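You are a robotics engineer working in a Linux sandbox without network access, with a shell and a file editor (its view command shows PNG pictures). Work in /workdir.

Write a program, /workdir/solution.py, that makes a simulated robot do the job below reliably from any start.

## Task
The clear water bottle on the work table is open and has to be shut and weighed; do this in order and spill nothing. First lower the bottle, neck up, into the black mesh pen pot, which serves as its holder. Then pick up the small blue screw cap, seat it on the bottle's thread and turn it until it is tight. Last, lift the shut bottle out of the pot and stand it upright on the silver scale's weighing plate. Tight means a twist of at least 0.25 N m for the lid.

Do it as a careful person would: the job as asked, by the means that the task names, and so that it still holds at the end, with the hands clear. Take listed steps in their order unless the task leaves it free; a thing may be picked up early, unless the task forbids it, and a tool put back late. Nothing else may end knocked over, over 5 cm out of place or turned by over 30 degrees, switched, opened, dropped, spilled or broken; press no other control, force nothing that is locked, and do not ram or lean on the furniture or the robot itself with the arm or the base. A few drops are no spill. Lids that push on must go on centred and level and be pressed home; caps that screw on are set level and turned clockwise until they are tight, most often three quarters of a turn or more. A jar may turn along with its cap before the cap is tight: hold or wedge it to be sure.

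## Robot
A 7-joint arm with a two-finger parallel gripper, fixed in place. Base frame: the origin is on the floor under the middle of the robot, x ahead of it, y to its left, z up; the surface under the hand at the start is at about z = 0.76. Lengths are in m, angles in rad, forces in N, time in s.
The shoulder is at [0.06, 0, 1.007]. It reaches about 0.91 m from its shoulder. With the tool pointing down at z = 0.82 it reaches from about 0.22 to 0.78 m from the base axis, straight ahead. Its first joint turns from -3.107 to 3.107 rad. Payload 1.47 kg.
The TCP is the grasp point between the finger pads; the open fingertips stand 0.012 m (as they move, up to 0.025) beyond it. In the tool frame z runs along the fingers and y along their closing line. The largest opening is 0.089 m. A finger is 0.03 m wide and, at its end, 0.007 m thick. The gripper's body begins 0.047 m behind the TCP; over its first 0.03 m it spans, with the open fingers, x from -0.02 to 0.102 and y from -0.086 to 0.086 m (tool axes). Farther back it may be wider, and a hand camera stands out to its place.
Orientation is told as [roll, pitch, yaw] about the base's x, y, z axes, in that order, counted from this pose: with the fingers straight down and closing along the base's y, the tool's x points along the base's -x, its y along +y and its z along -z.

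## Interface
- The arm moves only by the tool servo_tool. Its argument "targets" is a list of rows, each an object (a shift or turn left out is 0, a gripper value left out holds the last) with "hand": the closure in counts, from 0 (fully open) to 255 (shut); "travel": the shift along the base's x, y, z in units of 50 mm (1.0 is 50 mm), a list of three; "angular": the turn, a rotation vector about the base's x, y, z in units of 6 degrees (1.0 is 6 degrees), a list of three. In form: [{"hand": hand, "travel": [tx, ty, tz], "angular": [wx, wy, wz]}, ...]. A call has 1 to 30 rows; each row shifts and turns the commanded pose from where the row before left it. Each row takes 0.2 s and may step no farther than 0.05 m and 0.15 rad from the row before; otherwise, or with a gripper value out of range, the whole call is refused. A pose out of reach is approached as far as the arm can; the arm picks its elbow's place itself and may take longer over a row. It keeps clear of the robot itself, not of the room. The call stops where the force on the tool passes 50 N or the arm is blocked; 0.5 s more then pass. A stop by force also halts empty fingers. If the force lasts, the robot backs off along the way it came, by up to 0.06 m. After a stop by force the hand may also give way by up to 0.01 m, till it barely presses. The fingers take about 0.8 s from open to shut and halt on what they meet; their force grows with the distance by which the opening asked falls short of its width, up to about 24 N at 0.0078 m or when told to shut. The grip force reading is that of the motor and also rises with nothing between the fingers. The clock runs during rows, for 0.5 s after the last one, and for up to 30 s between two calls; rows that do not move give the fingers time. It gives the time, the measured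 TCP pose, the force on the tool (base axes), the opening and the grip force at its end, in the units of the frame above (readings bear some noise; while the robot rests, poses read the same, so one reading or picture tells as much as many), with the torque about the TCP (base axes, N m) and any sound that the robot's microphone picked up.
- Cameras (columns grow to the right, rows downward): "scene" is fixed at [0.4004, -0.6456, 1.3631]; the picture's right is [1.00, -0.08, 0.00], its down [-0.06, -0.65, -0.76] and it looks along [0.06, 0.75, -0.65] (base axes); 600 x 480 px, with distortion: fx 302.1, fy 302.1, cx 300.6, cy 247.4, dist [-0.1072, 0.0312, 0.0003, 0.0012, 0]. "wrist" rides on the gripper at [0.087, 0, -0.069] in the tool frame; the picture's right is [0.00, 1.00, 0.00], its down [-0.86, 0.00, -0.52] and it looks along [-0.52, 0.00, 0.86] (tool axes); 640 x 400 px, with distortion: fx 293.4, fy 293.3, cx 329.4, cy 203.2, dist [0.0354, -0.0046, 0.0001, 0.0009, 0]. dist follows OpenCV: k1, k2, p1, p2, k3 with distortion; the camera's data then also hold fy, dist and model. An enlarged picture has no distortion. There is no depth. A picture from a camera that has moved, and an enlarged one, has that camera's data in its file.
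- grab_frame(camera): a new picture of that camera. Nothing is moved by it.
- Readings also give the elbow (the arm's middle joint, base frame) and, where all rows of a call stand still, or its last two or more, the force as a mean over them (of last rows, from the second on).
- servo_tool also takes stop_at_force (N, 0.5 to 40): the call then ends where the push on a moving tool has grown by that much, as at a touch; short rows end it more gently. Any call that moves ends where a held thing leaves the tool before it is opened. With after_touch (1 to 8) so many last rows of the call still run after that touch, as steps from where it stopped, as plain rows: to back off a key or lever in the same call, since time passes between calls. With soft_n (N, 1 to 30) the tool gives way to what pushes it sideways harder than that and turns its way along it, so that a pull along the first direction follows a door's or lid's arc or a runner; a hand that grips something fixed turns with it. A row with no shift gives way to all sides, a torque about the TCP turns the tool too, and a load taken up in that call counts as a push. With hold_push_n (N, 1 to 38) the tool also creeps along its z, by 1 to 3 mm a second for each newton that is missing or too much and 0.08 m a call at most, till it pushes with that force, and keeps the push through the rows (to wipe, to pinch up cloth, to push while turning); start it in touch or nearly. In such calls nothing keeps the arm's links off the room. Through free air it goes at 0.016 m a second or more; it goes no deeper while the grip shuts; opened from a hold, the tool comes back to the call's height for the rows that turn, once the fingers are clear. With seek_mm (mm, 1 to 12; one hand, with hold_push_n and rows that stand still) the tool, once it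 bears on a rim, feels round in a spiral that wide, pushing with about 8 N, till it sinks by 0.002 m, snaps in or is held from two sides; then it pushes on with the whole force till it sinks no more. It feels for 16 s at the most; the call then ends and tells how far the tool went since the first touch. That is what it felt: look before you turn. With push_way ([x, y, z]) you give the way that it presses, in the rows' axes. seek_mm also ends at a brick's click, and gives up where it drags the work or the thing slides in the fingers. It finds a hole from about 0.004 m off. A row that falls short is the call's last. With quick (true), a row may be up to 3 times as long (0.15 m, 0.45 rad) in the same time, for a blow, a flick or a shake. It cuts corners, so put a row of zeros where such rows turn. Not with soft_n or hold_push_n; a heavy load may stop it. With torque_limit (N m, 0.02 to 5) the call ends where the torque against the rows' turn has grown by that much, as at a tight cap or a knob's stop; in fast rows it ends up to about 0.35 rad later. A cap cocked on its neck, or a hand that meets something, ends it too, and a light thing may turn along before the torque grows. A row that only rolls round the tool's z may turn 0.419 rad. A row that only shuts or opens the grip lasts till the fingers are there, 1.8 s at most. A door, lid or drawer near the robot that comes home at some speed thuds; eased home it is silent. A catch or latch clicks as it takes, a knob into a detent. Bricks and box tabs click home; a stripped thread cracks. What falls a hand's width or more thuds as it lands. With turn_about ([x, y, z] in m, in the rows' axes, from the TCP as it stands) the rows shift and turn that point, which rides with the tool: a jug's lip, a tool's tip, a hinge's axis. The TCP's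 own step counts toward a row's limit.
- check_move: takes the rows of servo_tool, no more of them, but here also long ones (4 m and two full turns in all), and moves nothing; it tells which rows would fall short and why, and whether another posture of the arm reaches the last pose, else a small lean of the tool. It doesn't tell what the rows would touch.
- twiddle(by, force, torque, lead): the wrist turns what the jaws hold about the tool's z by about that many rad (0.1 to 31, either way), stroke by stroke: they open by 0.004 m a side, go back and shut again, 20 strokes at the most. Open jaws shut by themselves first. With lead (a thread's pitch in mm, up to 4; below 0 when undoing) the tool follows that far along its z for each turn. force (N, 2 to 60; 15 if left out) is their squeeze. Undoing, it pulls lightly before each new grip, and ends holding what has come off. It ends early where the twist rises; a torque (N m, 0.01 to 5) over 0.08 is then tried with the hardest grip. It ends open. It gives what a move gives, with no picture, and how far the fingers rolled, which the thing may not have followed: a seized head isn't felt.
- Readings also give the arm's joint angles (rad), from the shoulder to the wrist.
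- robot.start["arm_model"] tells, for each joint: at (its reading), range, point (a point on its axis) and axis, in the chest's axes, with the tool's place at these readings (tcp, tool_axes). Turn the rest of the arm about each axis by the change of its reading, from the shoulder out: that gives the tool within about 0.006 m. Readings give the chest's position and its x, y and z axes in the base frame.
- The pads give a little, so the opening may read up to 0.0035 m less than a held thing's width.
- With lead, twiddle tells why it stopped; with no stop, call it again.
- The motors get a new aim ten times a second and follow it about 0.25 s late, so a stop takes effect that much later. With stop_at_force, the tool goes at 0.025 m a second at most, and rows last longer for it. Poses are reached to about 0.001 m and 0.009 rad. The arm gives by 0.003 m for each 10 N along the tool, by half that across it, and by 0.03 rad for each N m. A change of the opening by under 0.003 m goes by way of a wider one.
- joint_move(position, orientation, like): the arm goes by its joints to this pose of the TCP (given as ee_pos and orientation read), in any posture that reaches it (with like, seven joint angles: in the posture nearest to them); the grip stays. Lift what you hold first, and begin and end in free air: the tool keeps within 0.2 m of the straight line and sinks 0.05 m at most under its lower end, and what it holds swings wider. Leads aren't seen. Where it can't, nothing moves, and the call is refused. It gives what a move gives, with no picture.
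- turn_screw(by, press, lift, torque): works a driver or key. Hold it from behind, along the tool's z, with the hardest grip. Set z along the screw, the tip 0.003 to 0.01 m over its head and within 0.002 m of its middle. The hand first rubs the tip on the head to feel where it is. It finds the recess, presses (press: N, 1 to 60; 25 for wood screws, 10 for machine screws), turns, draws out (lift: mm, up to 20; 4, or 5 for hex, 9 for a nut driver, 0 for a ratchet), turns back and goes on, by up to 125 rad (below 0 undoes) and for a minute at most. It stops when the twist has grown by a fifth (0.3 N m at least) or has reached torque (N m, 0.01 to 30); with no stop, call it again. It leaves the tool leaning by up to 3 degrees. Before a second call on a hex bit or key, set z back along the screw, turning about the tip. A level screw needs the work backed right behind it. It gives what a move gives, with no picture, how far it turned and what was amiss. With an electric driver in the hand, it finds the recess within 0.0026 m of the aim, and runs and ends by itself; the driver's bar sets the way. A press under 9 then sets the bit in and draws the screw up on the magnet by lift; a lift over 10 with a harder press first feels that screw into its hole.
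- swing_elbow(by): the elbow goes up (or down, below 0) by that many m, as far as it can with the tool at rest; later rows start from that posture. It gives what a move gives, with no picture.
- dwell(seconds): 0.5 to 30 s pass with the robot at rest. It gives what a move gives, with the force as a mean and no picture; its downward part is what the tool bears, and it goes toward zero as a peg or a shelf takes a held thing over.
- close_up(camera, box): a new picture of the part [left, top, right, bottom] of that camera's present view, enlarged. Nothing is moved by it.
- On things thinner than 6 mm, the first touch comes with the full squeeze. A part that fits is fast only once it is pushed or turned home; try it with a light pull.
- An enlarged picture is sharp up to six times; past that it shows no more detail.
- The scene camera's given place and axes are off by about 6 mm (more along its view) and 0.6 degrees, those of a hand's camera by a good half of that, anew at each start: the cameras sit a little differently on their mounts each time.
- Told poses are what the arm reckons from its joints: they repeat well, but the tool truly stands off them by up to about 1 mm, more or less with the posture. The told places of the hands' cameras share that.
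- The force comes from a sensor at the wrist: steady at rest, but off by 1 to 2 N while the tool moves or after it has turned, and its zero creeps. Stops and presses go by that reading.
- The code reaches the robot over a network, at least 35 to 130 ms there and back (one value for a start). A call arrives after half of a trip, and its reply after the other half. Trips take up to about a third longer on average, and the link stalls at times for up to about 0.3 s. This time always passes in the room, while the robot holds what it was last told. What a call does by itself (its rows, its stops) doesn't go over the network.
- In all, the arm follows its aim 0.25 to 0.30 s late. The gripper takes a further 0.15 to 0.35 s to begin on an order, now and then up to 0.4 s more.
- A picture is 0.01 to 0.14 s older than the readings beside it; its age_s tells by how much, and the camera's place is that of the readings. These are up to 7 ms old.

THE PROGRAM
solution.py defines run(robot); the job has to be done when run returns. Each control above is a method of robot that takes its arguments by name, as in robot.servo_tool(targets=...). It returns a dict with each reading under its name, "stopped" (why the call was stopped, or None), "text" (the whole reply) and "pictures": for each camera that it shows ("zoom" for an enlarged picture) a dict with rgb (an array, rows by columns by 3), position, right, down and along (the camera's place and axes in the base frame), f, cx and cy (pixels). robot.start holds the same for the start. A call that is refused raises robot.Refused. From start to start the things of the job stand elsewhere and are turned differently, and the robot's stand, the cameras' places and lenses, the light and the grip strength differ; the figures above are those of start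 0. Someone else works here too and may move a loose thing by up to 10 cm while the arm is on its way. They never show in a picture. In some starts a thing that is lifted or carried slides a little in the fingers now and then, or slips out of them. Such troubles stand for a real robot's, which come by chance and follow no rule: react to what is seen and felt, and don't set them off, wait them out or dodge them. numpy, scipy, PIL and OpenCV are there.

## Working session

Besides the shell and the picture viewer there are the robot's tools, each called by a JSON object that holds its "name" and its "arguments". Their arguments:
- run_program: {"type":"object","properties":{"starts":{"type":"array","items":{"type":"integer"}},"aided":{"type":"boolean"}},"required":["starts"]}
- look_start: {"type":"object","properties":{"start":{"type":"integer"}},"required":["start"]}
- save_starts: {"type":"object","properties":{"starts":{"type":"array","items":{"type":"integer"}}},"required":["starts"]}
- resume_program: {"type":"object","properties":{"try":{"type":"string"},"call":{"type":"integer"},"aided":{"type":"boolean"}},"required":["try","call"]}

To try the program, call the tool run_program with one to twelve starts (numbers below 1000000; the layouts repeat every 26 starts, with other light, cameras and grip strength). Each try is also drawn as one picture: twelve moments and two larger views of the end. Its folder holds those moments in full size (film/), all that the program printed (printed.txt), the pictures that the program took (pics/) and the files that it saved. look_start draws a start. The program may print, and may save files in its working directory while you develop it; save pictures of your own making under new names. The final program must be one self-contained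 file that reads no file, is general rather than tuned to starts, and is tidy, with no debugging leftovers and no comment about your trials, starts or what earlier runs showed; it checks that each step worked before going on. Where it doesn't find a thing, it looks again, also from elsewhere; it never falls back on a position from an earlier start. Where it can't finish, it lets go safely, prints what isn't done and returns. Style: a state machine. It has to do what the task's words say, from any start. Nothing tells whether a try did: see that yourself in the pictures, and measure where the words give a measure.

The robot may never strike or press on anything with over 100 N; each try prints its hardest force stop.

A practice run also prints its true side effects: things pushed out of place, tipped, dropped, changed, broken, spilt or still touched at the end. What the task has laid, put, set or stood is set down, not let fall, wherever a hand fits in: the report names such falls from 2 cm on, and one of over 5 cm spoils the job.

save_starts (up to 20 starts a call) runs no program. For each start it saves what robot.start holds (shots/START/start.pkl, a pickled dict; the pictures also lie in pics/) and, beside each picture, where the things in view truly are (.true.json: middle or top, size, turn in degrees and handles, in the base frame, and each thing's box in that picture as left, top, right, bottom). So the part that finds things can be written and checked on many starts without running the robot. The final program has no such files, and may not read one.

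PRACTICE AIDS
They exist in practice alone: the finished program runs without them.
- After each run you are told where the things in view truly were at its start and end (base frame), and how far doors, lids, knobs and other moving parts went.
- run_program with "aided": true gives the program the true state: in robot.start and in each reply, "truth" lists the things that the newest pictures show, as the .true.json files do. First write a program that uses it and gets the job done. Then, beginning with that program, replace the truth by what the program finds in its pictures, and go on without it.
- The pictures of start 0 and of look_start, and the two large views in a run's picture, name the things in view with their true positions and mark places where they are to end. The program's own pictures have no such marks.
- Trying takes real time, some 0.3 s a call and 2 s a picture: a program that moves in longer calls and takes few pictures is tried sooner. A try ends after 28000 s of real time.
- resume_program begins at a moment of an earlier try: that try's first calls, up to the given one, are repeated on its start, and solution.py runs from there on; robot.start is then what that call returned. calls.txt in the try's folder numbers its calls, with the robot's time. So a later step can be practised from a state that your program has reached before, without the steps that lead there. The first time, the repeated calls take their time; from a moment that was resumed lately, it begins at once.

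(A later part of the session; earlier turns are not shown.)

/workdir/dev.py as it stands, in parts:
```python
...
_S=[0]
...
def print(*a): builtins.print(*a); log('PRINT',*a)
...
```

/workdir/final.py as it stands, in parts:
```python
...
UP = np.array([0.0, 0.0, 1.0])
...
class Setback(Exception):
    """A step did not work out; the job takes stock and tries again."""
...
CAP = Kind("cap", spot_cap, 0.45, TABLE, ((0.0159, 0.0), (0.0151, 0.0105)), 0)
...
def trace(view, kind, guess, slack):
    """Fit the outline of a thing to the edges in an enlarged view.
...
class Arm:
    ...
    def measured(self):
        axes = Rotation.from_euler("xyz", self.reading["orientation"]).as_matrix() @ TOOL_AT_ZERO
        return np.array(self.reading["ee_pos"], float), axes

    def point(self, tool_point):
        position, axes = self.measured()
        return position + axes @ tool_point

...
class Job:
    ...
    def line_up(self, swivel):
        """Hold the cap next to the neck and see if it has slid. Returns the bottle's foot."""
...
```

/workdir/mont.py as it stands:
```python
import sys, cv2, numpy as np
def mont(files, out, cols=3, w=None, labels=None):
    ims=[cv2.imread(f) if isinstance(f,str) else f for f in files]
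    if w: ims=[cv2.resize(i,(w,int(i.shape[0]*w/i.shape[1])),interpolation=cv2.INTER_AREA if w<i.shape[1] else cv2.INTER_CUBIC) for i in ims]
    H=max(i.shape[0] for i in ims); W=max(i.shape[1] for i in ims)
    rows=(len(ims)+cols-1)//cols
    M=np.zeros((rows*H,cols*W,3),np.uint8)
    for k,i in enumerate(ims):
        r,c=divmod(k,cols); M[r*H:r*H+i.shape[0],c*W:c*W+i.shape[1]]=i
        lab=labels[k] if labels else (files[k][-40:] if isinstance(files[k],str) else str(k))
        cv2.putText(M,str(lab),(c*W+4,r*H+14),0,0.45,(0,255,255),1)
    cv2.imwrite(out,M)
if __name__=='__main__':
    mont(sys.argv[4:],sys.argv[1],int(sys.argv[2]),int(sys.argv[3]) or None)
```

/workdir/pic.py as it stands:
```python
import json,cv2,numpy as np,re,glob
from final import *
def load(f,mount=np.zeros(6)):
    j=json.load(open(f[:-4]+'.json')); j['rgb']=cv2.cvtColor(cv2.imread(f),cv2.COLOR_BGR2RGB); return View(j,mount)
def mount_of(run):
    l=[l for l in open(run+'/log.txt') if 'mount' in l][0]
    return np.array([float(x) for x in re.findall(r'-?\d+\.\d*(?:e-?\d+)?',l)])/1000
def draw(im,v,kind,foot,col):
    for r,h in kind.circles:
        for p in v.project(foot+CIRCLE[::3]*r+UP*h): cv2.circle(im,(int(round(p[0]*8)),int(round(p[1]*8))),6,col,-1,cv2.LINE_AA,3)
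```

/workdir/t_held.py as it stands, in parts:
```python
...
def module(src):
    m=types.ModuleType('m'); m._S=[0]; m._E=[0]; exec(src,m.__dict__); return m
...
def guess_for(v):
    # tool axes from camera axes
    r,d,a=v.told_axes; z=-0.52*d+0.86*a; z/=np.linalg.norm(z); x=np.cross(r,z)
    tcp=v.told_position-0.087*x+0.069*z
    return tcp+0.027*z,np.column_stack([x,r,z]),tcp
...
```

```bash
cd /workdir && sed -n 820,1200p solution.py
```

```text
        tips = np.array([-0.012 * np.sin(lean), 0, FINGERTIP])

        def over(foot, height):
            return placing(tips, foot + UP * (NECK_GRIP + height), tool_axes(azimuth(foot), lean))

        foot = self.find(kind, lambda foot: [over(foot, 0.06)])
        self.arm.line(*over(foot, 0.035), hand=AROUND)
        if self.arm.lower(0.035, force=4.0):
            raise Setback("the fingers met something on the way to the neck")
        self.take(kind.name, foot, lean, NECK_WIDTHS)
        self.arm.shift(0.015 * UP, speed=0.03)
        if not self.bears_bottle():
            raise Setback("the bottle did not come up with the hand")
        self.arm.shift((CARRY - self.arm.point(self.held_foot)[2]) * UP, speed=0.06)

    # -- the bottle goes into the pot

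    def take_bottle(self):
        self.take_by_neck(BOTTLE, self.places[POT.name])
        return "into_pot"

    def into_pot(self):
        for outward in (0, 0.003, -0.003, 0.006, -0.006):
            pot = self.beside(POT, 0.12)
            over = at_height(pot + outward * level(azimuth(pot)), CARRY)
            self.arm.swing(*self.holding_at(over), speed=0.08)
            if self.set_down(POT_FLOOR) < 0.03:
                break
            self.arm.line(*self.holding_at(over), speed=0.05)
        else:
            raise Setback("the bottle does not go into the pot")
        self.release()
        self.places[BOTTLE.name] = at_height(pot, POT_FLOOR)
        foot = self.inspect(BOTTLE)
        if any(score > 1 and gap(seen, foot) > 0.03 for score, seen in self.eyes.spot(self.eyes.look(), POT, pot)):
            raise Setback("the bottle does not stand in the pot")
        self.done = 1
        return "take_cap"

    # -- the cap goes on

    def screwing_lean(self):
        top = self.places[BOTTLE.name] + UP * (LIP + 0.02)
        return least_lean([top], swivel=0.6)

    def half_stroke(self):
        """How far the tool can swivel to either side over the bottle."""
        top = self.places[BOTTLE.name] + UP * LIP
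        for swivel in (1.2, 0.9):
            if in_reach(*placing(FINGERTIP * UP, top, tool_axes(azimuth(top) + swivel, self.lean))):
                return swivel
        return 0.6

    def room(self, poses):
        """How far the hand keeps from the bottle and the scale in these poses, up to an ample 0.03 m."""
        bottle, pan = self.places[BOTTLE.name] + UP * LIP, self.places[SCALE.name]
        return min(min(clearance(*pose, bottle, POT_RADIUS), clearance(*pose, pan, SCALE_RADIUS) + 0.015, 0.03)
                   for pose in poses)

    def cap_grip(self, foot, top, leans):
        """The room, pose and lean of the best way to hold the cap at a place; None if there is none."""
        options = []
        for lean in leans:
            x = -FINGER_HALF_WIDTH * np.sin(lean)
            height = 0.002 + (x + FINGER_HALF_WIDTH) * np.sin(lean)
            for swivel in swivels_across(foot, top, 135):
                position, axes = placing(np.array([x, 0, FINGERTIP]), foot + height * UP,
                                         tool_axes(azimuth(foot) + swivel, lean))
                room = self.room([(position, axes)])
                if room > 0 and all(in_reach(position + UP * rise, axes) for rise in (0, 0.06, 0.12, 0.25)):
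                    options.append((room - 0.003 * abs(swivel) - 0.05 * lean, (position, axes), lean))
        return max(options, key=lambda option: option[0], default=None)

    def tipping(self, foot, top):
        """The room and heading of the best way to tip the cap over at a place; None if there is none."""
        options = []
        for swivel in swivels_across(foot, top, 75):
            heading = azimuth(foot) + swivel
            poses = [placing(FINGERTIP * UP, foot + rise * UP, tool_axes(heading, lean))
                     for lean in np.linspace(*TIPPING_LEANS, 5) for rise in (0.005, 0.04)]
            if self.room(poses) > 0.01 and all(in_reach(*pose) for pose in poses):
                options.append((self.room(poses) - 0.003 * abs(swivel), heading))
        return max(options, default=None)

    def reach_for_cap(self, plan):
        """Hover over the cap and take a last look. Returns its foot, and the pose and lean to grip it."""
        for _ in range(4):
            foot = self.places[CAP.name]
            way = plan(foot, self.eyes.cap_top)
            if way is None:
                raise Setback("the hand cannot get at the cap")
            _, (position, axes), lean = way
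            self.arm.rise()
            self.arm.swing(at_height(position, CLEAR), axes, hand=AROUND)
            self.arm.line(position + 0.05 * UP, speed=0.14)
            seen = self.eyes.measure(CAP, foot)
            if seen is None:
                raise Setback("the cap is not where it was")
            moved = (seen - foot) * FLAT
            self.places[CAP.name] = foot + moved
            if np.linalg.norm(moved) < 0.008:
                return foot + moved, (position + moved, axes), lean
        raise Setback("the cap does not keep its place")

    def grip_cap(self, leans):
        foot, (position, _), lean = self.reach_for_cap(lambda foot, top: self.cap_grip(foot, top, leans))
        self.arm.line(position + 0.02 * UP)
        if self.arm.lower(0.02, force=4.0):
            raise Setback("the fingers met something on the way to the cap")
        self.take(CAP.name, foot, lean, CAP_WIDTHS)

    def take_cap(self):
        foot, top = self.inspect(CAP), self.eyes.cap_top
        if top[2] < 1:
            return "tip_cap" if self.tipping(foot, top) else "move_cap"
        leans = self.screwing_lean() + np.radians([0, 6, 12])
        if not self.cap_grip(foot, top, leans):
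            return "move_cap"
        self.grip_cap(leans)
        self.cap_seen, self.slide = self.see_held_cap(), np.zeros(3)
        self.arm.shift(0.03 * UP, speed=0.05)
        self.arm.rise(CLEAR + 0.02)
        return "seat_cap"

    def move_cap(self):
        """Take the cap from a cramped place and put it where the hand has room."""
        self.grip_cap(np.radians(np.arange(0, 46, 5)))
        options = []
        for first, second in combinations(self.first_places, 2):
            for share in (0.2, 0.35, 0.5, 0.65, 0.8):
                place = at_height(first + share * (second - first), TABLE)
                tipping = self.tipping(place, UP)
                grip = tipping and self.cap_grip(place, level(tipping[1]), [self.lean])
                if grip and gap(place, self.places[SCALE.name]) > SCALE_RADIUS + 0.05:
                    options.append((grip[0] + tipping[0] - 0.02 * gap(place, self.arm.position), place, grip[1]))
        if not options:
            raise Setback("there is no free place for the cap")
        _, self.places[CAP.name], self.home = max(options, key=lambda option: option[0])
        self.let_go()
        return "take_cap"

    def tip_cap(self):
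        """Give the cap a quarter turn: from upturned onto its side, or from there to lie top up.

        The wrist may fall a little short at the steep lean; the next look tells how the cap lies.
        """
        def plan(foot, top):
            way = self.tipping(foot, top)
            return way and (way[0], placing(FINGERTIP * UP, foot, tool_axes(way[1], 0)), 0)

        foot, (_, axes), _ = self.reach_for_cap(plan)
        lying, backward = not self.eyes.cap_top[2], self.eyes.cap_top @ axes[:, 0] < -0.5
        first, last = (axes @ turn([0, lean, 0]) for lean in TIPPING_LEANS[::-1 if backward else 1])
        pinch = np.array([-0.003, 0, FINGERTIP - 0.004] if lying and not backward else [0.003, 0, FINGERTIP - 0.0005])
        above = foot + 0.03 * UP
        self.arm.line(*placing(pinch, above, axes), pivot=pinch)
        self.arm.line(*placing(pinch, above, first), pivot=pinch)
        with suppress(OutOfReach):
            self.arm.lower(0.03 - (CAP_RADIUS if lying else CAP_HEIGHT / 2), force=4.0)
        if not CAP_WIDTHS[0] < self.arm.hand(SHUT) < CAP_WIDTHS[1]:
            raise Setback("the cap is not between the fingers")
        self.arm.line(*placing(pinch, above, first), speed=0.05)
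        with suppress(OutOfReach):
            self.arm.line(*placing(pinch, above, last), pivot=pinch)
        with suppress(OutOfReach):
            self.arm.lower(0.03)
        self.arm.hand(LOOSE)
        self.arm.shift(0.05 * UP, hand=AROUND)
        self.arm.line(self.arm.position, axes)
        return "recover"

    def see_held_cap(self):
        """Where the camera sees the cap's foot, in the tool frame."""
        zoom = self.eyes.enlarge(self.eyes.look(), CAP, self.arm.point(self.held_foot))
        for slid in (0, 0.004, 0.008):
            cap, fits = trace(zoom, CAP, self.arm.point(self.held_foot) - slid * UP, 0.004)
            if fits:
                position, axes = self.arm.measured()
                return axes.T @ (cap - position)
        raise Setback("the cap is not seen in the fingers")

    def line_up(self, swivel):
        """Hold the cap next to the neck and see if it has slid. Returns the bottle's foot."""
        def poses_for(foot):
            axes = tool_axes(azimuth(foot) + swivel, self.lean)
            for back, up in ((0.045, 0.02), (0.06, 0.05)):
                yield placing(self.held_foot, foot + UP * (LIP + up) - back * level(azimuth(foot) + swivel), axes)

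        foot = self.find(BOTTLE, poses_for)
        more = self.see_held_cap() - self.cap_seen - self.slide
        if np.linalg.norm(more) > 0.001:
            self.held_foot, self.slide = self.held_foot + more, self.slide + more
        return foot

    def seat_cap(self):
        """Hook the tilted cap over the lip, level it, and feel whether it sinks onto the neck."""
        swivel, tilt = self.half_stroke(), np.radians(14)
        foot = self.line_up(swivel)
        heading = azimuth(foot) + swivel
        offset = SEATING_OFFSETS[(self.visits["seat_cap"] - 1) % len(SEATING_OFFSETS)]
        lip = foot + UP * LIP + offset * level(heading)
        poses = [(self.arm.position, self.arm.axes)]
        for ahead, up, extra, speed in ((-0.004, 0.014, tilt, 0.05), (-0.004, 0.0005, tilt, 0.015),
                                        (0.002, 0.0005, tilt, 0.008), (0.002, -0.003, 0, 0.008),
                                        (0, -0.0035, 0, 0.008)):
            pose = placing(self.held_foot, lip + ahead * level(heading) + up * UP,
                           tool_axes(heading, self.lean + extra))
            poses += self.arm.leg(poses[-1], pose, speed, 0.25, self.held_foot) + [pose]
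        self.arm.follow(poses[1:])
        self.arm.lower(0.009)
        self.cap_place = self.arm.point(self.held_foot)
        if self.cap_place[2] - foot[2] > (CAP_SEATED + LIP) / 2:
            self.arm.shift(0.03 * UP, speed=0.04)
            return "seat_cap"
        self.held = None
        return "start_thread"

    def review_neck(self):
        """After a setback, see whether the cap has stayed on the neck, and else where the bottle is."""
        foot = self.places[BOTTLE.name]
        self.arm.approach(*pointing(middle_of(SHUT_BOTTLE, foot), 0.13))
        discs = self.eyes.spot(self.eyes.look(), SHUT_BOTTLE, foot)
        if any(score > 1.7 and gap(seen, foot) < 0.015 for score, seen in discs):   # a cap below looks smaller
            self.cap_place = foot + UP * CAP_SEATED
            self.arm.swing(*self.holding_at(self.cap_place + 0.04 * UP, self.half_stroke()), hand=AROUND)
            return "start_thread"
        with suppress(Setback):
            self.inspect(BOTTLE)
        return "survey"

    def stroke(self, **guards):
        """Grip the cap, turn it clockwise under a light push, and loosen the fingers. True if a guard ended it."""
        swivel, cap, depth = self.half_stroke(), self.cap_place, 0.008
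        self.arm.line(*self.holding_at(cap, swivel), pivot=self.held_foot)
        if not CAP_WIDTHS[0] < self.arm.hand(SHUT) < CAP_WIDTHS[1]:
            raise Setback("the cap is not between the fingers")
        zero = self.arm.reading["contact_force"][2]
        self.arm.line(*self.holding_at(cap - depth * UP, swivel), speed=0.02)
        depth *= np.clip(LIGHT_PUSH / max(self.arm.reading["contact_force"][2] - zero, 1), 0.8, 2.2)
        self.arm.line(*self.holding_at(cap - depth * UP, swivel), speed=0.02)
        before = self.arm.measured()[1]
        ended = self.arm.follow(
            [self.holding_at(cap - (depth + 2 * k * swivel * THREAD_LEAD) * UP, swivel * (1 - 2 * k))
             for k in eased(row_count(0, 2 * swivel, 1, 0.4))], **guards)
        self.turned -= turn_between(before, self.arm.measured()[1])[2]
        self.cap_place = at_height(cap, self.arm.point(self.held_foot)[2])
        self.arm.line(*placing(self.held_foot, self.cap_place, self.arm.axes), speed=0.02)
        self.arm.hand(LOOSE)
        return ended

    def start_thread(self):
        """Give the seated cap a first turn, and feel whether the bottle then hangs from it."""
        self.stroke(torque_limit=2 * SNUG)
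        self.empty_push = self.arm.push()
        self.arm.hand(SHUT)
        self.arm.shift(0.006 * UP, speed=0.02)
        if not self.bears_bottle():
            self.held, self.turned = CAP.name, 0.0
            self.arm.shift(0.03 * UP, speed=0.04)
            return "seat_cap"
        self.arm.lower(0.012)
        self.arm.hand(LOOSE)
        self.held_foot, self.done = self.held_foot - self.slide, 2
        self.places[SHUT_BOTTLE.name] = self.places[BOTTLE.name]
        return "run_down"

    def run_down(self):
        """Run the cap down its thread, stroke by stroke, till it is snug."""
        for _ in range(10):
            snug = self.stroke(torque_limit=SNUG)
            if self.turned > 6.3 or (snug and self.turned > 4.1):
                break
        self.release()
        self.done = 3
        return "tighten"

    def tighten(self):
        """Press the fingertips on the cap, which brakes the bottle in the pot, and turn it tight."""
        foot = self.inspect(SHUT_BOTTLE)
        lean = least_lean([foot + UP * (CAP_TOP + 0.015)], swivel=0.3)
        tips = np.array([-0.014 if lean else 0, 0, FINGERTIP])
        top = foot + UP * CAP_TOP
        self.arm.swing(*placing(tips, top + 0.015 * UP, tool_axes(azimuth(foot) + 0.25, lean)), hand=ON_TOP)
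        self.arm.hand(ON_TOP)
        self.arm.lower(0.008)
        zero, no_twist = self.arm.push(), self.arm.twist()
        if not self.arm.lower(0.016) or abs(self.arm.point(tips)[2] - top[2]) > 0.004:
            raise Setback("the fingertips did not find the top of the cap")
        position, axes = self.arm.position, self.arm.axes
        share = self.bear_down(tips, top, axes, zero) / HARD_PUSH
        give, bend = (self.arm.position - position) / share, turn_between(axes, self.arm.axes) / share

        def pressing(load, angle):
            spin = turn(-angle * UP)
            return top + spin @ (position - top) + load * give, turn(load * bend) @ spin @ axes

        def wind(first, last, **guards):
            loads, start = np.linspace(share, 1, 5), first + 0.004     # the first row tells the way of the turn
            angles = np.linspace(start, last, row_count(0, last - first, 1, 0.14) + 1)
            return self.arm.follow([pressing(load, start) for load in loads]
                                   + [pressing(1, angle) for angle in (start, *angles, last, last)]
                                   + [pressing(load, last) for load in loads[-2::-1]], **guards)

        wind(0, 0.36)
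        self.arm.push()
        left_over = np.clip(self.arm.twist() - no_twist, -0.05, 0.12)
        if wind(0.36, 0.56, torque_limit=float(TIGHT + TWIST_MARGIN / self.visits["tighten"] - left_over)):
            self.done = 4
        self.lift_off()
        return self.next_step()

    def bear_down(self, tips, top, axes, zero):
        """Press moderately, correcting the arm's drift under the load. Returns the push."""
        for _ in range(6):
            position, now = self.arm.measured()
            push = self.arm.reading["contact_force"][2] - zero
            deeper = min(0.009, 0.0008 * (26 - push), 0.028 - np.linalg.norm(position - self.arm.position))
            drift, bend = (top - self.arm.point(tips)) * FLAT, turn_between(now, axes)
            if deeper < 0.002 and np.linalg.norm(drift) < 0.0008 and np.linalg.norm(bend) < 0.006:
                break
            target = self.arm.position + self.arm.axes @ tips + drift - deeper * UP
            self.arm.line(*placing(tips, target, turn(bend) @ self.arm.axes), speed=0.02, pivot=tips)
        push = self.arm.push() - zero
        if push < 15:
            raise Setback("the fingertips do not bear on the cap")
        return push

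    def lift_off(self):
        """Raise the fingertips from the cap; the robot may take that for a lost hold and stop."""
        position, axes = self.arm.measured()
        try:
            self.arm.line(position + 0.012 * UP, axes, speed=0.04)
        except Slip:
            self.arm.line(position + 0.012 * UP, axes, speed=0.04)
        self.arm.rise(hand=OPEN)

    # -- the bottle is weighed

    def take_shut_bottle(self):
        self.take_by_neck(SHUT_BOTTLE, self.places[SCALE.name])
        return "onto_scale"

    def onto_scale(self):
        pan = self.beside(SCALE, 0.15)
        self.arm.swing(*self.holding_at(at_height(pan, CARRY)), speed=0.12)
        self.arm.line(*self.holding_at(pan + 0.04 * UP), speed=0.08)
        if not -0.006 < self.set_down(PAN) < 0.025:
            raise Setback("the bottle did not come to rest on the pan")
        self.release()
        self.places[SHUT_BOTTLE.name] = pan
        return "check"

    def check(self):
        """See that the bottle stands upright on the middle of the pan."""
        foot = self.inspect(SHUT_BOTTLE)
        if gap(foot, self.inspect(SCALE, farther=0.2)) > 0.03:
            raise Setback("the bottle does not stand on the middle of the pan")
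        self.done = 5
        return "end"


def run(robot):
    Job(robot).run()
```

```bash
cd /workdir && ls runs | tail -15; cat t_held.py; cat mk.sh; d=$(ls -d runs/040*1006* 2>/dev/null); echo $d; ls $d; cat $d/printed.txt; sed -n 60,130p $d/calls.txt | cut -c1-220
```

```text
039_start13
039_start20
039_start5
040_start1000
040_start1001
040_start1002
040_start1003
040_start1004
040_start1005
040_start1006
040_start1007
040_start1008
040_start1009
040_start1010
040_start1011
import glob,json,sys,re,importlib,types
from pic import *
from mont import mont
src=open('final.py').read().replace('    return foot, share > 0.6','    _S[0]=share; _E[0]=edges,weight,misses(foot)\n    return foot, share > 0.6')
def module(src):
    m=types.ModuleType('m'); m._S=[0]; m._E=[0]; exec(src,m.__dict__); return m
_j=json.load(open('runs/040_start1006/pics/075_zoom.json')); F0,CY0=_j['f'],_j['cy']
def held():
    for run in sorted(glob.glob('runs/03[4-9]_*')+glob.glob('runs/04*')):
        for f in sorted(glob.glob(run+'/pics/*zoom.png')):
            j=json.load(open(f[:-4]+'.json'))
            im=cv2.imread(f); h,w=im.shape[:2]
            low=im[int(h*.8):]; 
            if (low[:,int(w*.05):int(w*.3)].max(2)<70).mean()>.55 and (low[:,int(w*.7):int(w*.95)].max(2)<70).mean()>.55 and abs(j['f']/F0-1)<.1 and abs(j['cy']-CY0)<60: yield f
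def guess_for(v):
    # tool axes from camera axes
    r,d,a=v.told_axes; z=-0.52*d+0.86*a; z/=np.linalg.norm(z); x=np.cross(r,z)
    tcp=v.told_position-0.087*x+0.069*z
    return tcp+0.027*z,np.column_stack([x,r,z]),tcp
if __name__=='__main__':
    m=module(src); fs=list(held()); print(len(fs)); res=[]
    for f in fs:
        v=load(f); g,ax,tcp=guess_for(v)
        b=cv2.blur(v.blue,(5,5))>0.4; 
        best=max(((m.trace(v,CAP,g-s*UP+dy*ax[:,1],0.004),m._S[0],m._E[0]) for s in (0,.004,-.004) for dy in (0,-.003,.003)),key=lambda r:r[1])
        res.append((best[1],f,best[2]))
    res.sort(key=lambda r:r[0]); print(np.round(np.percentile([r[0] for r in res],[0,2,5,10,25,50]),2))
    ims=[]
    for s,f,(e,w,mi) in res[:8]:
        im=cv2.imread(f)
        for p,ww,x in zip(e,w,mi): cv2.circle(im,(int(p[0]),int(p[1])),3,(0,255,0) if abs(x)<.0005 and ww>.25 else (0,0,255),-1)
        ims.append(im[:330,140:500])
    mont(ims,'v/a2.png',4,300,[f'{r[0]:.2f} {r[1][5:18]} {r[1][-12:-9]}' for r in res[:8]])
    import pickle; pickle.dump(fs,open('held.pkl','wb'))
#!/bin/bash
# dev build: final.py with the trace share exposed + logging wrapper + optional preset
sed 's/^    return foot, share > 0.6/    _S[0]=share\n&/' final.py > solution.py; cat dev.py $1 >> solution.py
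runs/040_start1006
calls.txt
film
film.png
pics
printed.txt
solution.py
seat_cap: the cap is not seen in the fingers
seat_cap: the cap is not seen in the fingers
Done: the bottle is shut tight and stands on the scale.
60 74.7 s servo_tool
61 74.8 s grab_frame
62 74.9 s close_up
63 75.0 s grab_frame
64 75.0 s close_up
65 76.2 s servo_tool
66 79.7 s servo_tool
67 90.8 s servo_tool
68 92.2 s servo_tool
69 93.6 s servo_tool
70 96.4 s servo_tool
71 97.6 s servo_tool
72 99.4 s servo_tool
73 99.5 s grab_frame
74 100.5 s servo_tool
75 100.5 s grab_frame
76 100.6 s close_up
77 102.1 s joint_move
78 102.2 s grab_frame
79 104.0 s servo_tool
80 104.1 s grab_frame
81 106.7 s servo_tool
82 106.8 s grab_frame
83 106.9 s close_up
84 108.1 s servo_tool
85 110.1 s servo_tool
86 110.2 s grab_frame
87 110.2 s close_up
88 111.2 s servo_tool
89 112.6 s servo_tool
90 113.7 s dwell
91 115.6 s servo_tool
92 115.7 s grab_frame
93 115.8 s close_up
94 117.2 s servo_tool
95 120.2 s servo_tool
96 124.0 s servo_tool
97 124.0 s grab_frame
98 124.1 s close_up
99 124.2 s grab_frame
100 124.2 s close_up
101 125.3 s servo_tool
102 129.1 s servo_tool
103 140.2 s servo_tool
104 141.6 s servo_tool
105 142.9 s servo_tool
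106 145.7 s servo_tool
107 146.9 s servo_tool
108 148.7 s servo_tool
109 148.7 s grab_frame
110 149.8 s servo_tool
111 149.8 s grab_frame
112 149.9 s close_up
113 151.4 s joint_move
114 151.4 s grab_frame
115 153.3 s servo_tool
116 153.3 s grab_frame
117 156.0 s servo_tool
118 156.1 s grab_frame
119 156.1 s close_up
120 157.3 s servo_tool
121 159.3 s servo_tool
122 159.4 s grab_frame
123 159.5 s close_up
124 160.5 s servo_tool
125 161.9 s servo_tool
126 162.9 s dwell
127 164.7 s servo_tool
128 164.7 s grab_frame
129 164.8 s close_up
130 166.2 s servo_tool
```

```bash
cd /workdir && ls runs/040_start1006/pics | grep -v json | tr '\n' ' '; sed -n 48,66p runs/040_start1006/calls.txt; cat pic.py mont.py
```

```text
000_scene.png 000_wrist.png 003_wrist.png 005_wrist.png 008_wrist.png 009_zoom.png 011_wrist.png 012_zoom.png 014_wrist.png 015_zoom.png 018_wrist.png 019_zoom.png 021_wrist.png 022_zoom.png 024_wrist.png 025_zoom.png 028_wrist.png 029_zoom.png 040_wrist.png 041_zoom.png 050_wrist.png 051_zoom.png 052_wrist.png 054_wrist.png 055_zoom.png 059_wrist.png 060_zoom.png 066_wrist.png 067_zoom.png 072_wrist.png 073_zoom.png 074_wrist.png 075_zoom.png 087_wrist.png 089_wrist.png 090_zoom.png 093_wrist.png 095_wrist.png 097_wrist.png 098_zoom.png 102_wrist.png 103_zoom.png 109_wrist.png 110_zoom.png 115_wrist.png 116_zoom.png 117_wrist.png 118_zoom.png 129_wrist.png 131_wrist.png 132_zoom.png 134_wrist.png 136_wrist.png 138_wrist.png 139_zoom.png 143_wrist.png 144_zoom.png 149_wrist.png 150_zoom.png 155_wrist.png 156_zoom.png 157_wrist.png 158_zoom.png 189_wrist.png 190_zoom.png 209_wrist.png 210_zoom.png 212_wrist.png 213_zoom.png 223_wrist.png 232_wrist.png 233_zoom.png 235_wrist.png 48 59.1 s servo_tool
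49 61.1 s servo_tool
50 61.2 s grab_frame
51 61.3 s close_up
52 62.3 s servo_tool
53 63.7 s servo_tool
54 64.7 s dwell
55 66.6 s servo_tool
56 66.7 s grab_frame
57 66.8 s close_up
58 68.2 s servo_tool
59 71.2 s servo_tool
60 74.7 s servo_tool
61 74.8 s grab_frame
62 74.9 s close_up
63 75.0 s grab_frame
64 75.0 s close_up
65 76.2 s servo_tool
66 79.7 s servo_tool
import json,cv2,numpy as np,re,glob
from final import *
def load(f,mount=np.zeros(6)):
    j=json.load(open(f[:-4]+'.json')); j['rgb']=cv2.cvtColor(cv2.imread(f),cv2.COLOR_BGR2RGB); return View(j,mount)
def mount_of(run):
    l=[l for l in open(run+'/log.txt') if 'mount' in l][0]
    return np.array([float(x) for x in re.findall(r'-?\d+\.\d*(?:e-?\d+)?',l)])/1000
def draw(im,v,kind,foot,col):
    for r,h in kind.circles:
        for p in v.project(foot+CIRCLE[::3]*r+UP*h): cv2.circle(im,(int(round(p[0]*8)),int(round(p[1]*8))),6,col,-1,cv2.LINE_AA,3)
import sys, cv2, numpy as np
def mont(files, out, cols=3, w=None, labels=None):
    ims=[cv2.imread(f) if isinstance(f,str) else f for f in files]
    if w: ims=[cv2.resize(i,(w,int(i.shape[0]*w/i.shape[1])),interpolation=cv2.INTER_AREA if w<i.shape[1] else cv2.INTER_CUBIC) for i in ims]
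    H=max(i.shape[0] for i in ims); W=max(i.shape[1] for i in ims)
    rows=(len(ims)+cols-1)//cols
    M=np.zeros((rows*H,cols*W,3),np.uint8)
    for k,i in enumerate(ims):
        r,c=divmod(k,cols); M[r*H:r*H+i.shape[0],c*W:c*W+i.shape[1]]=i
        lab=labels[k] if labels else (files[k][-40:] if isinstance(files[k],str) else str(k))
        cv2.putText(M,str(lab),(c*W+4,r*H+14),0,0.45,(0,255,255),1)
    cv2.imwrite(out,M)
if __name__=='__main__':
    mont(sys.argv[4:],sys.argv[1],int(sys.argv[2]),int(sys.argv[3]) or None)
```

```bash
cd /workdir && p=runs/040_start1006/pics && python mont.py v/a3.png 3 426 $p/067_zoom.png $p/074_wrist.png $p/075_zoom.png $p/110_zoom.png $p/117_wrist.png $p/118_zoom.png $p/150_zoom.png $p/157_wrist.png $p/158_zoom.png
```

```text
(no output)
```

View /workdir/v/a3.png

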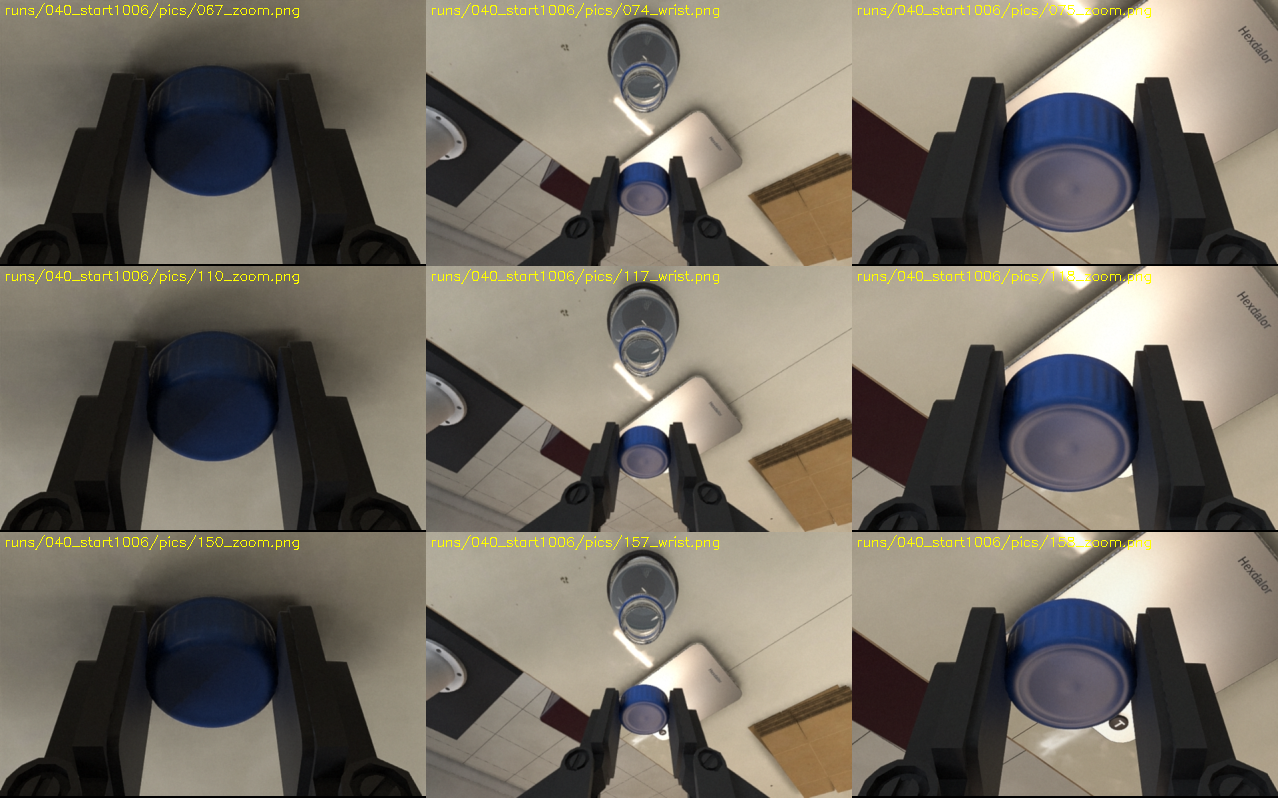

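```bash
cd /workdir && cat > t_held2.py <<'E'
from t_held import *
m=module(src)
p='runs/040_start1006/pics/'
def best(f):
    v=load(f); g,ax,tcp=guess_for(v)
    r=max(((m.trace(v,CAP,g-s*UP+dx*ax[:,0],0.004),m._S[0]) for s in np.arange(-.012,.0121,.002) for dx in (0,-.003,.003)),key=lambda r:r[1])
    return ax.T@(r[0][0]-tcp),r[1],v,ax,tcp
for a,b in (('067','075'),('110','118'),('150','158')):
    c0,s0,*_=best(p+a+'_zoom.png'); c1,s1,v,ax,tcp=best(p+b+'_zoom.png')
    print(a,b,np.round(1000*c0,1),round(s0,2),np.round(1000*c1,1),round(s1,2),'shift',np.round(1000*(c1-c0),1))
    for s in (0,.004,.008,-.004,-.008):
        foot,ok=m.trace(v,CAP,tcp+ax@c0-s*UP,0.004)
        print('   guess',s,ok,round(m._S[0],2),np.round(1000*(ax.T@(foot-tcp)-c0),1))
E
python t_held2.py; cat slides.py | head -40
```

```text
067 075 [ 1.3 -0.9 25.4] 0.82 [ 1.4 -0.8 16.6] 0.9 shift [ 0.1  0.1 -8.8]
   guess 0 False 0.48 [-9.  -0.5  3. ]
   guess 0.004 False 0.45 [-8.4 -0.4  2.4]
   guess 0.008 False 0.45 [-9.8 -0.6  4.2]
   guess -0.004 True 0.9 [ 0.   0.1 -8.8]
   guess -0.008 True 0.9 [ 0.1  0.1 -8.9]
110 118 [ 1.6 -0.9 25.9] 0.78 [ 1.5 -0.8 18.7] 0.88 shift [-0.1  0.1 -7.2]
   guess 0 False 0.58 [-2.2 -0.1 -4.2]
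   guess 0.004 False 0.5 [-5.4 -0.   0.2]
   guess 0.008 False 0.53 [-6.2 -0.   1.2]
   guess -0.004 True 0.88 [-0.3  0.1 -7.1]
   guess -0.008 True 0.87 [-0.2  0.1 -7.2]
150 158 [ 1.3 -0.8 25.9] 0.8 [ 1.4 -0.8 25.8] 0.9 shift [ 0.2  0.  -0.1]
   guess 0 True 0.9 [ 0.2  0.1 -0.1]
   guess 0.004 True 0.9 [ 0.1  0.  -0.1]
   guess 0.008 False 0.45 [-5.4 -1.2  6.9]
   guess -0.004 True 0.9 [ 0.1  0.1 -0.1]
   guess -0.008 False 0.23 [-5.5 -0.2 -2.6]
import sys,glob,re,numpy as np
from scipy.spatial.transform import Rotation
for R in sorted(sum([glob.glob(f'runs/{p}*') for p in sys.argv[1:]],[])):
    st='';T={};ref=None;out=[];res=[]
    L=open(R+'/log.txt').read().split('\n')
    for i,l in enumerate(L):
        if l.startswith('STATE'): st=l.split()[1]
        m=re.search(r'p=\[([^]]*)\] o=\[([^]]*)\] F=\[([^]]*)\] T=\[([^]]*)\] w=(\S+) g=(\S+)',l)
        if not m: continue
        if 'torque_limit' in l and st=='tighten': res.append(lastT)
        lastT=float(m[4].split()[2])
        k=i+1
        while 'TRUE' in L[k]:
            for n,p,y,ti in re.findall(r'(bottle|en pot|lid|le pan) (\[[^]]*\]) y(\S+) t(\S+)',L[k]): T[n]=(np.array(eval(p)),ti)
            k+=1
        if float(m[6])<20 or float(m[5])<0.02 or st in('run_down','tighten'): ref=None; continue
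        n='lid' if 'cap' in st else 'bottle'
        if n not in T or 'TRUE' not in L[i+1]: continue
        A=Rotation.from_euler('xyz',[float(x) for x in m[2].split()]).as_matrix()@np.diag([-1,1,-1])
        rel=A.T@(T[n][0]-np.array([float(x) for x in m[1].split()]))*1000
        if ref is not None and np.abs(rel-ref).max()>2.2: out.append(f'{st}:{l.split()[0]} {n} {np.round(rel-ref).astype(int)} t{T[n][1]}')
        ref=rel
    print(R[5:],res,*out[:5],sep=' | ')
```

```bash
cd /workdir && python - <<'E'
s=open('final.py').read()
old=s[s.index('        for slid in (0, 0.004, 0.008):'):s.index('    def line_up(')]
new='''        traces = [trace(zoom, CAP, self.arm.point(self.held_foot) + slid * UP, 0.004)
                  for slid in (-0.008, -0.004, 0, 0.004, 0.008)]
        caps = [cap for cap, fits in traces if fits]
        if not caps:
            raise Setback("the cap is not seen in the fingers")
        position, axes = self.arm.measured()
        return axes.T @ (np.median(caps, axis=0) - position)

'''
open('final.py','w').write(s.replace(old,new))
E
cat > t_held3.py <<'E'
from t_held import *
import pickle
m=module(src); fs=pickle.load(open('held.pkl','rb')); bad=0; errs=[]
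for f in fs:
    v=load(f); g,ax,tcp=guess_for(v)
    (ref,ok),sh=max(((m.trace(v,CAP,g-s*UP+dx*ax[:,0],0.004),m._S[0]) for s in (-.008,-.004,0,.004) for dx in (0,.003)),key=lambda r:r[1])
    if not ok: continue
    for true in (0,.003,-.003,.006,-.006,.009):
        tr=[m.trace(v,CAP,ref-true*UP+s*UP,0.004) for s in (-.008,-.004,0,.004,.008)]
        c=[a for a,b in tr if b]
        e=np.linalg.norm(np.median(c,0)-ref) if c else 9
        old=next((np.linalg.norm(a-ref) for a,b in (tr[2],tr[1],tr[0]) if b),9)
        errs.append((true,e,old))
errs=np.array(errs)
for t in np.unique(errs[:,0]):
    for k,n in((1,'new'),(2,'old')):
        e=errs[errs[:,0]==t,k]; print(t,n,len(e),'unseen',(e==9).sum(),'err mm',np.round(1000*np.percentile(e[e<9],[50,90,100]),2) if (e<9).any() else '')
E
python t_held3.py; cat dev.py | head -70; cat lg.sh
```

```text
-0.006 new 102 unseen 1 err mm [0.09 0.19 1.21]
-0.006 old 102 unseen 1 err mm [0.09 1.23 7.01]
-0.003 new 102 unseen 1 err mm [0.09 0.2  1.22]
-0.003 old 102 unseen 1 err mm [0.08 0.2  1.23]
0.0 new 102 unseen 1 err mm [0.11 0.23 1.21]
0.0 old 102 unseen 1 err mm [0.09 0.19 1.2 ]
0.003 new 102 unseen 1 err mm [0.12 0.24 1.18]
0.003 old 102 unseen 1 err mm [0.13 0.26 6.58]
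0.006 new 102 unseen 0 err mm [0.13 0.27 3.  ]
0.006 old 102 unseen 0 err mm [0.18 0.33 5.79]
0.009 new 102 unseen 1 err mm [0.15 0.3  5.89]
0.009 old 102 unseen 34 err mm [0.41 5.29 8.68]


# ======== dev wrapper
import builtins, pickle, time
np.set_printoptions(precision=4,suppress=True,linewidth=200)
_L=open('log.txt','w',buffering=1)
_S=[0]
def log(*a): builtins.print(*a,file=_L)
def print(*a): builtins.print(*a); log('PRINT',*a)
class Proxy:
    def __init__(s,r): s.r=r; s.start=r.start; s.Refused=r.Refused; s.n=0; s.truth={}; s.see(r.start)
    def see(s,r):
        ch=[]
        for t in r.get('truth') or []:
            if t['name'] in ('water bottle','pen pot','lid','kitchen scale pan'):
                v=(t.get('centre',t.get('top')),t.get('yaw'),t.get('tilt'))
                if s.truth.get(t['name'])!=v: ch.append(f"{t['name'][-6:]} {v[0]} y{v[1]} t{v[2]}")
                s.truth[t['name']]=v
        if ch: log('      TRUE',' ; '.join(ch))
    def __getattr__(s,name):
        def f(**kw):
            s.n+=1; r=getattr(s.r,name)(**kw)
            if 'clock' in r:
                o={k:v for k,v in kw.items() if k in('stop_at_force','torque_limit')}
                ex=[l[:100] for l in r['text'].split('\n') if l.startswith(('stopped','out of','sound','the micro','heard')) or 'thud' in l or 'click' in l]
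                log(f"  {s.n} {name[:5]} n{len(kw.get('targets',[]))} {o or ''} t={r['clock']:.0f} p={np.array(r['ee_pos'])} o={np.round(r['orientation'],3)} F={np.array(r['contact_force'])} T={np.array(r['torque'])} w={r['opening']} g={r['gripper_force']}",*ex)
            s.see(r); return r
        return f
def _wrap(cls,name,fmt):
    old=getattr(cls,name) if cls else globals()[name]
    def f(*a,**k):
        r=old(*a,**k); fmt(a,r); return r
    if cls: setattr(cls,name,f)
    else: globals()[name]=f
_wrap(None,'trace',lambda a,r: log(f'    trace {a[1].name} guess {a[2]} -> {r[0]} share {r[1]:.2f} {_S[0]:.2f}'))
_wrap(None,'trace_lying_cap',lambda a,r: log('    lying',r))
_wrap(Eyes,'calibrate',lambda a,r: log('    mount',a[0].mount*1000))
_wrap(Eyes,'spot',lambda a,r: log(f'    spot {a[2].name}',*[f'{s:.2f}@{np.round(p[:2],3)}' for s,p in r[:2]]))
_wrap(Job,'see_held_cap',lambda a,r: log('    held cap seen',r*1000,'believed',a[0].held_foot*1000))
for _n in 'survey calibrate take_bottle into_pot take_cap move_cap tip_cap seat_cap review_neck start_thread run_down tighten take_shut_bottle onto_scale check recover'.split():
    def _mk(n,old):
        def f(self): log('STATE',n); return old(self)
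        return f
    setattr(Job,_n,_mk(_n,getattr(Job,_n)))
def run(robot):
    Job(Proxy(robot)).run()
#!/bin/bash
# lg.sh run-prefix from-pattern
f=$(ls -d runs/$1* | head -1)/log.txt
sed -n "/${2:-.}/,\$p" $f | sed 's/ o=\[[^]]*\]//; s/; the command.*//; s/: the force on the tool changed by as much as was asked//' | cut -c1-${3:-200}
```

```bash
cd /workdir && ./mk.sh && python -c "import ast;ast.parse(open('solution.py').read())" && echo ok
```

```text
ok
```

{"name": "run_program", "arguments": {"starts": [1006,1002,1004], "aided": true}}

```text
start 1006: the program ran to its end; ended at 202 s after 153 calls; force stops 0; side effects: none; picture: runs/041_start1006/film.png
truly, at the start (base frame, m): water bottle middle [0.633, -0.044, 0.866], turned 81.0 degrees; pen pot middle [0.49, -0.163, 0.809], turned 129.0 degrees; kitchen scale pan top [0.41, -0.38, 0.778], turned -90.0 degrees; kitchen scale middle [0.392, -0.38, 0.769], turned -90.0 degrees; kitchen scale tare button middle [0.306, -0.435, 0.779], slid to -0.0 (shut 0.0, open 0.002); lid middle [0.322, -0.1, 0.766], turned -90.0 degrees
truly, at the end (base frame, m): water bottle middle [0.41, -0.379, 0.884], turned 20.0 degrees; pen pot middle [0.491, -0.163, 0.809], turned 128.0 degrees; lid middle [0.41, -0.379, 0.988], turned 53.0 degrees; kitchen scale middle [0.392, -0.38, 0.769], turned -90.0 degrees; kitchen scale tare button middle [0.306, -0.435, 0.779], slid to -0.0 (shut 0.0, open 0.002); top blank left front flap middle [0.505, -0.638, 0.783], turned to -0.0 degrees (shut 90.0, open 0.0); eleventh blank left front flap middle [0.507, -0.63, 0.775], turned to -0.0 degrees (shut 90.0, open 0.0); nineteenth blank left front flap middle [0.507, -0.623, 0.769], turned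 to -0.0 degrees (shut 90.0, open 0.0); seventh blank left front flap middle [0.507, -0.635, 0.778], turned to -0.0 degrees (shut 90.0, open 0.0); twenty-sixth blank left front flap middle [0.506, -0.616, 0.763], turned to 0.0 degrees (shut 90.0, open 0.0); fifteenth blank left front flap middle [0.508, -0.628, 0.772], turned to -0.0 degrees (shut 90.0, open 0.0); twenty-second blank left front flap middle [0.508, -0.62, 0.767], turned to -0.0 degrees (shut 90.0, open 0.0); twenty-ninth blank left front flap middle [0.497, -0.617, 0.761], turned to 0.0 degrees (shut 90.0, open 0.0)
truly, parts that move: kitchen scale tare button slides from 0 (shut) to 2 (open) mm: -0 at the start, -0 to -0 on the way, -0 at the end; kraft box right lid flap turns from 90 (shut) to 0 (open) degrees: 77 at the start, 77 to 77 on the way, 77 at the end; kraft box right lip tab turns from 90 (shut) to 0 (open) degrees: 90 at the start, 90 to 90 on the way, 90 at the end; kraft box right side wall turns from 90 (shut) to 0 (open) degrees: 90 at the start, 90 to 90 on the way, 90 at the end; kraft box lid turns from 90 (shut) to 0 (open) degrees: 90.6 at the start, 90.6 to 90.6 on the way, 90.6 at the end; kraft box lid lip turns from 90 (shut) to 0 (open) degrees: 79 at the start, 79 to 79 on the way, 79 at the end; kraft box front wall turns from 90 (shut) to 0 (open) degrees: 90.5 at the start, 90.5 to 90.5 on the way, 90.5 at the end; kraft box back wall turns from 90 (shut) to 0 (open) degrees: 90.1 at the start, 90.1 to 90.1 on the way, 90.1 at the end
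take_bottle: stopped in row 7: the held thing left the tool; the commanded pose is now the measured one
Done: the bottle is shut tight and stands on the scale.

start 1002: the program ran to its end; ended at 217 s after 163 calls; force stops 0; side effects: none; picture: runs/041_start1002/film.png
truly, at the start (base frame, m): water bottle middle [-0.007, 0.563, 0.866], turned -97.0 degrees; pen pot middle [0.267, 0.619, 0.809], turned 120.0 degrees; kitchen scale pan top [0.43, 0.386, 0.778], turned 0.0 degrees; lid middle [0.15, 0.298, 0.766], turned 0.0 degrees; kitchen scale middle [0.43, 0.368, 0.769], turned 0.0 degrees
truly, at the end (base frame, m): water bottle middle [0.429, 0.386, 0.884], turned 175.0 degrees; pen pot middle [0.267, 0.62, 0.809], turned 118.0 degrees; kitchen scale pan top [0.43, 0.386, 0.778], turned 0.0 degrees; lid middle [0.429, 0.386, 0.988], turned 98.0 degrees; kitchen scale middle [0.43, 0.368, 0.769], turned 0.0 degrees; kitchen scale tare button middle [0.485, 0.282, 0.779], slid to -0.0 (shut 0.0, open 0.002); top blank left front flap middle [0.688, 0.556, 0.783], turned to -0.0 degrees (shut 90.0, open 0.0)
truly, parts that move: kraft box right lid flap turns from 90 (shut) to 0 (open) degrees: 77 at the start, 77 to 77 on the way, 77 at the end; kraft box lid lip turns from 90 (shut) to 0 (open) degrees: 79 at the start, 79 to 79 on the way, 79 at the end; kraft box lid turns from 90 (shut) to 0 (open) degrees: 90.6 at the start, 90.6 to 90.6 on the way, 90.6 at the end; kraft box right side wall turns from 90 (shut) to 0 (open) degrees: 90 at the start, 90 to 90 on the way, 90 at the end; kraft box front wall turns from 90 (shut) to 0 (open) degrees: 90.5 at the start, 90.5 to 90.5 on the way, 90.5 at the end;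 kraft box left lid flap turns from 90 (shut) to 0 (open) degrees: 77 at the start, 77 to 77 on the way, 77 at the end; kraft box right lip tab turns from 90 (shut) to 0 (open) degrees: 90 at the start, 90 to 90 on the way, 90 at the end; kraft box left lip tab turns from 90 (shut) to 0 (open) degrees: 90 at the start, 90 to 90 on the way, 90 at the end
take_cap: stopped in row 1: the held thing left the tool; the commanded pose is now the measured one
Done: the bottle is shut tight and stands on the scale.

start 1004: the program ran to its end; ended at 180 s after 134 calls; force stops 0; side effects: none; picture: runs/041_start1004/film.png
truly, at the start (base frame, m): water bottle middle [-0.009, 0.643, 0.866], turned -14.0 degrees; pen pot middle [0.258, 0.581, 0.809], turned -168.0 degrees; kitchen scale pan top [0.38, 0.427, 0.778], turned 0.0 degrees
truly, at the end (base frame, m): water bottle middle [0.379, 0.427, 0.884], turned -64.0 degrees; pen pot middle [0.257, 0.58, 0.809], turned -170.0 degrees; kitchen scale pan top [0.38, 0.427, 0.778], turned 0.0 degrees; lid middle [0.379, 0.427, 0.988], turned 129.0 degrees; kitchen scale middle [0.38, 0.409, 0.769], turned 0.0 degrees; kitchen scale tare button middle [0.435, 0.323, 0.779], slid to -0.0 (shut 0.0, open 0.002); top blank left front flap middle [0.638, 0.556, 0.783], turned to -0.0 degrees (shut 90.0, open 0.0); eleventh blank left front flap middle [0.63, 0.557, 0.775], turned to -0.0 degrees (shut 90.0, open 0.0); nineteenth blank left front flap middle [0.623, 0.557, 0.769], turned to -0.0 degrees (shut 90.0, open 0.0); twenty-ninth blank left front flap middle [0.617, 0.548, 0.761], turned to 0.0 degrees (shut 90.0, open 0.0); twenty-sixth blank left front flap middle [0.616, 0.556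, 0.763], turned to 0.0 degrees (shut 90.0, open 0.0)
truly, parts that move: kraft box right lip tab turns from 90 (shut) to 0 (open) degrees: 90 at the start, 90 to 90 on the way, 90 at the end; kraft box right lid flap turns from 90 (shut) to 0 (open) degrees: 77 at the start, 77 to 77 on the way, 77 at the end; kraft box lid turns from 90 (shut) to 0 (open) degrees: 90.6 at the start, 90.6 to 90.6 on the way, 90.6 at the end; kraft box right side wall turns from 90 (shut) to 0 (open) degrees: 90 at the start, 90 to 90 on the way, 90 at the end; kraft box lid lip turns from 90 (shut) to 0 (open) degrees: 79 at the start, 79 to 79 on the way, 79 at the end; kraft box front wall turns from 90 (shut) to 0 (open) degrees: 90.5 at the start, 90.5 to 90.5 on the way, 90.5 at the end; kraft box left lip tab turns from 90 (shut) to 0 (open) degrees: 90 at the start, 90 to 90 on the way, 90 at the end; kraft box left lid flap turns from 90 (shut) to 0 (open) degrees: 77 at the start, 77 to 77 on the way, 77 at the end
Done: the bottle is shut tight and stands on the scale.
```

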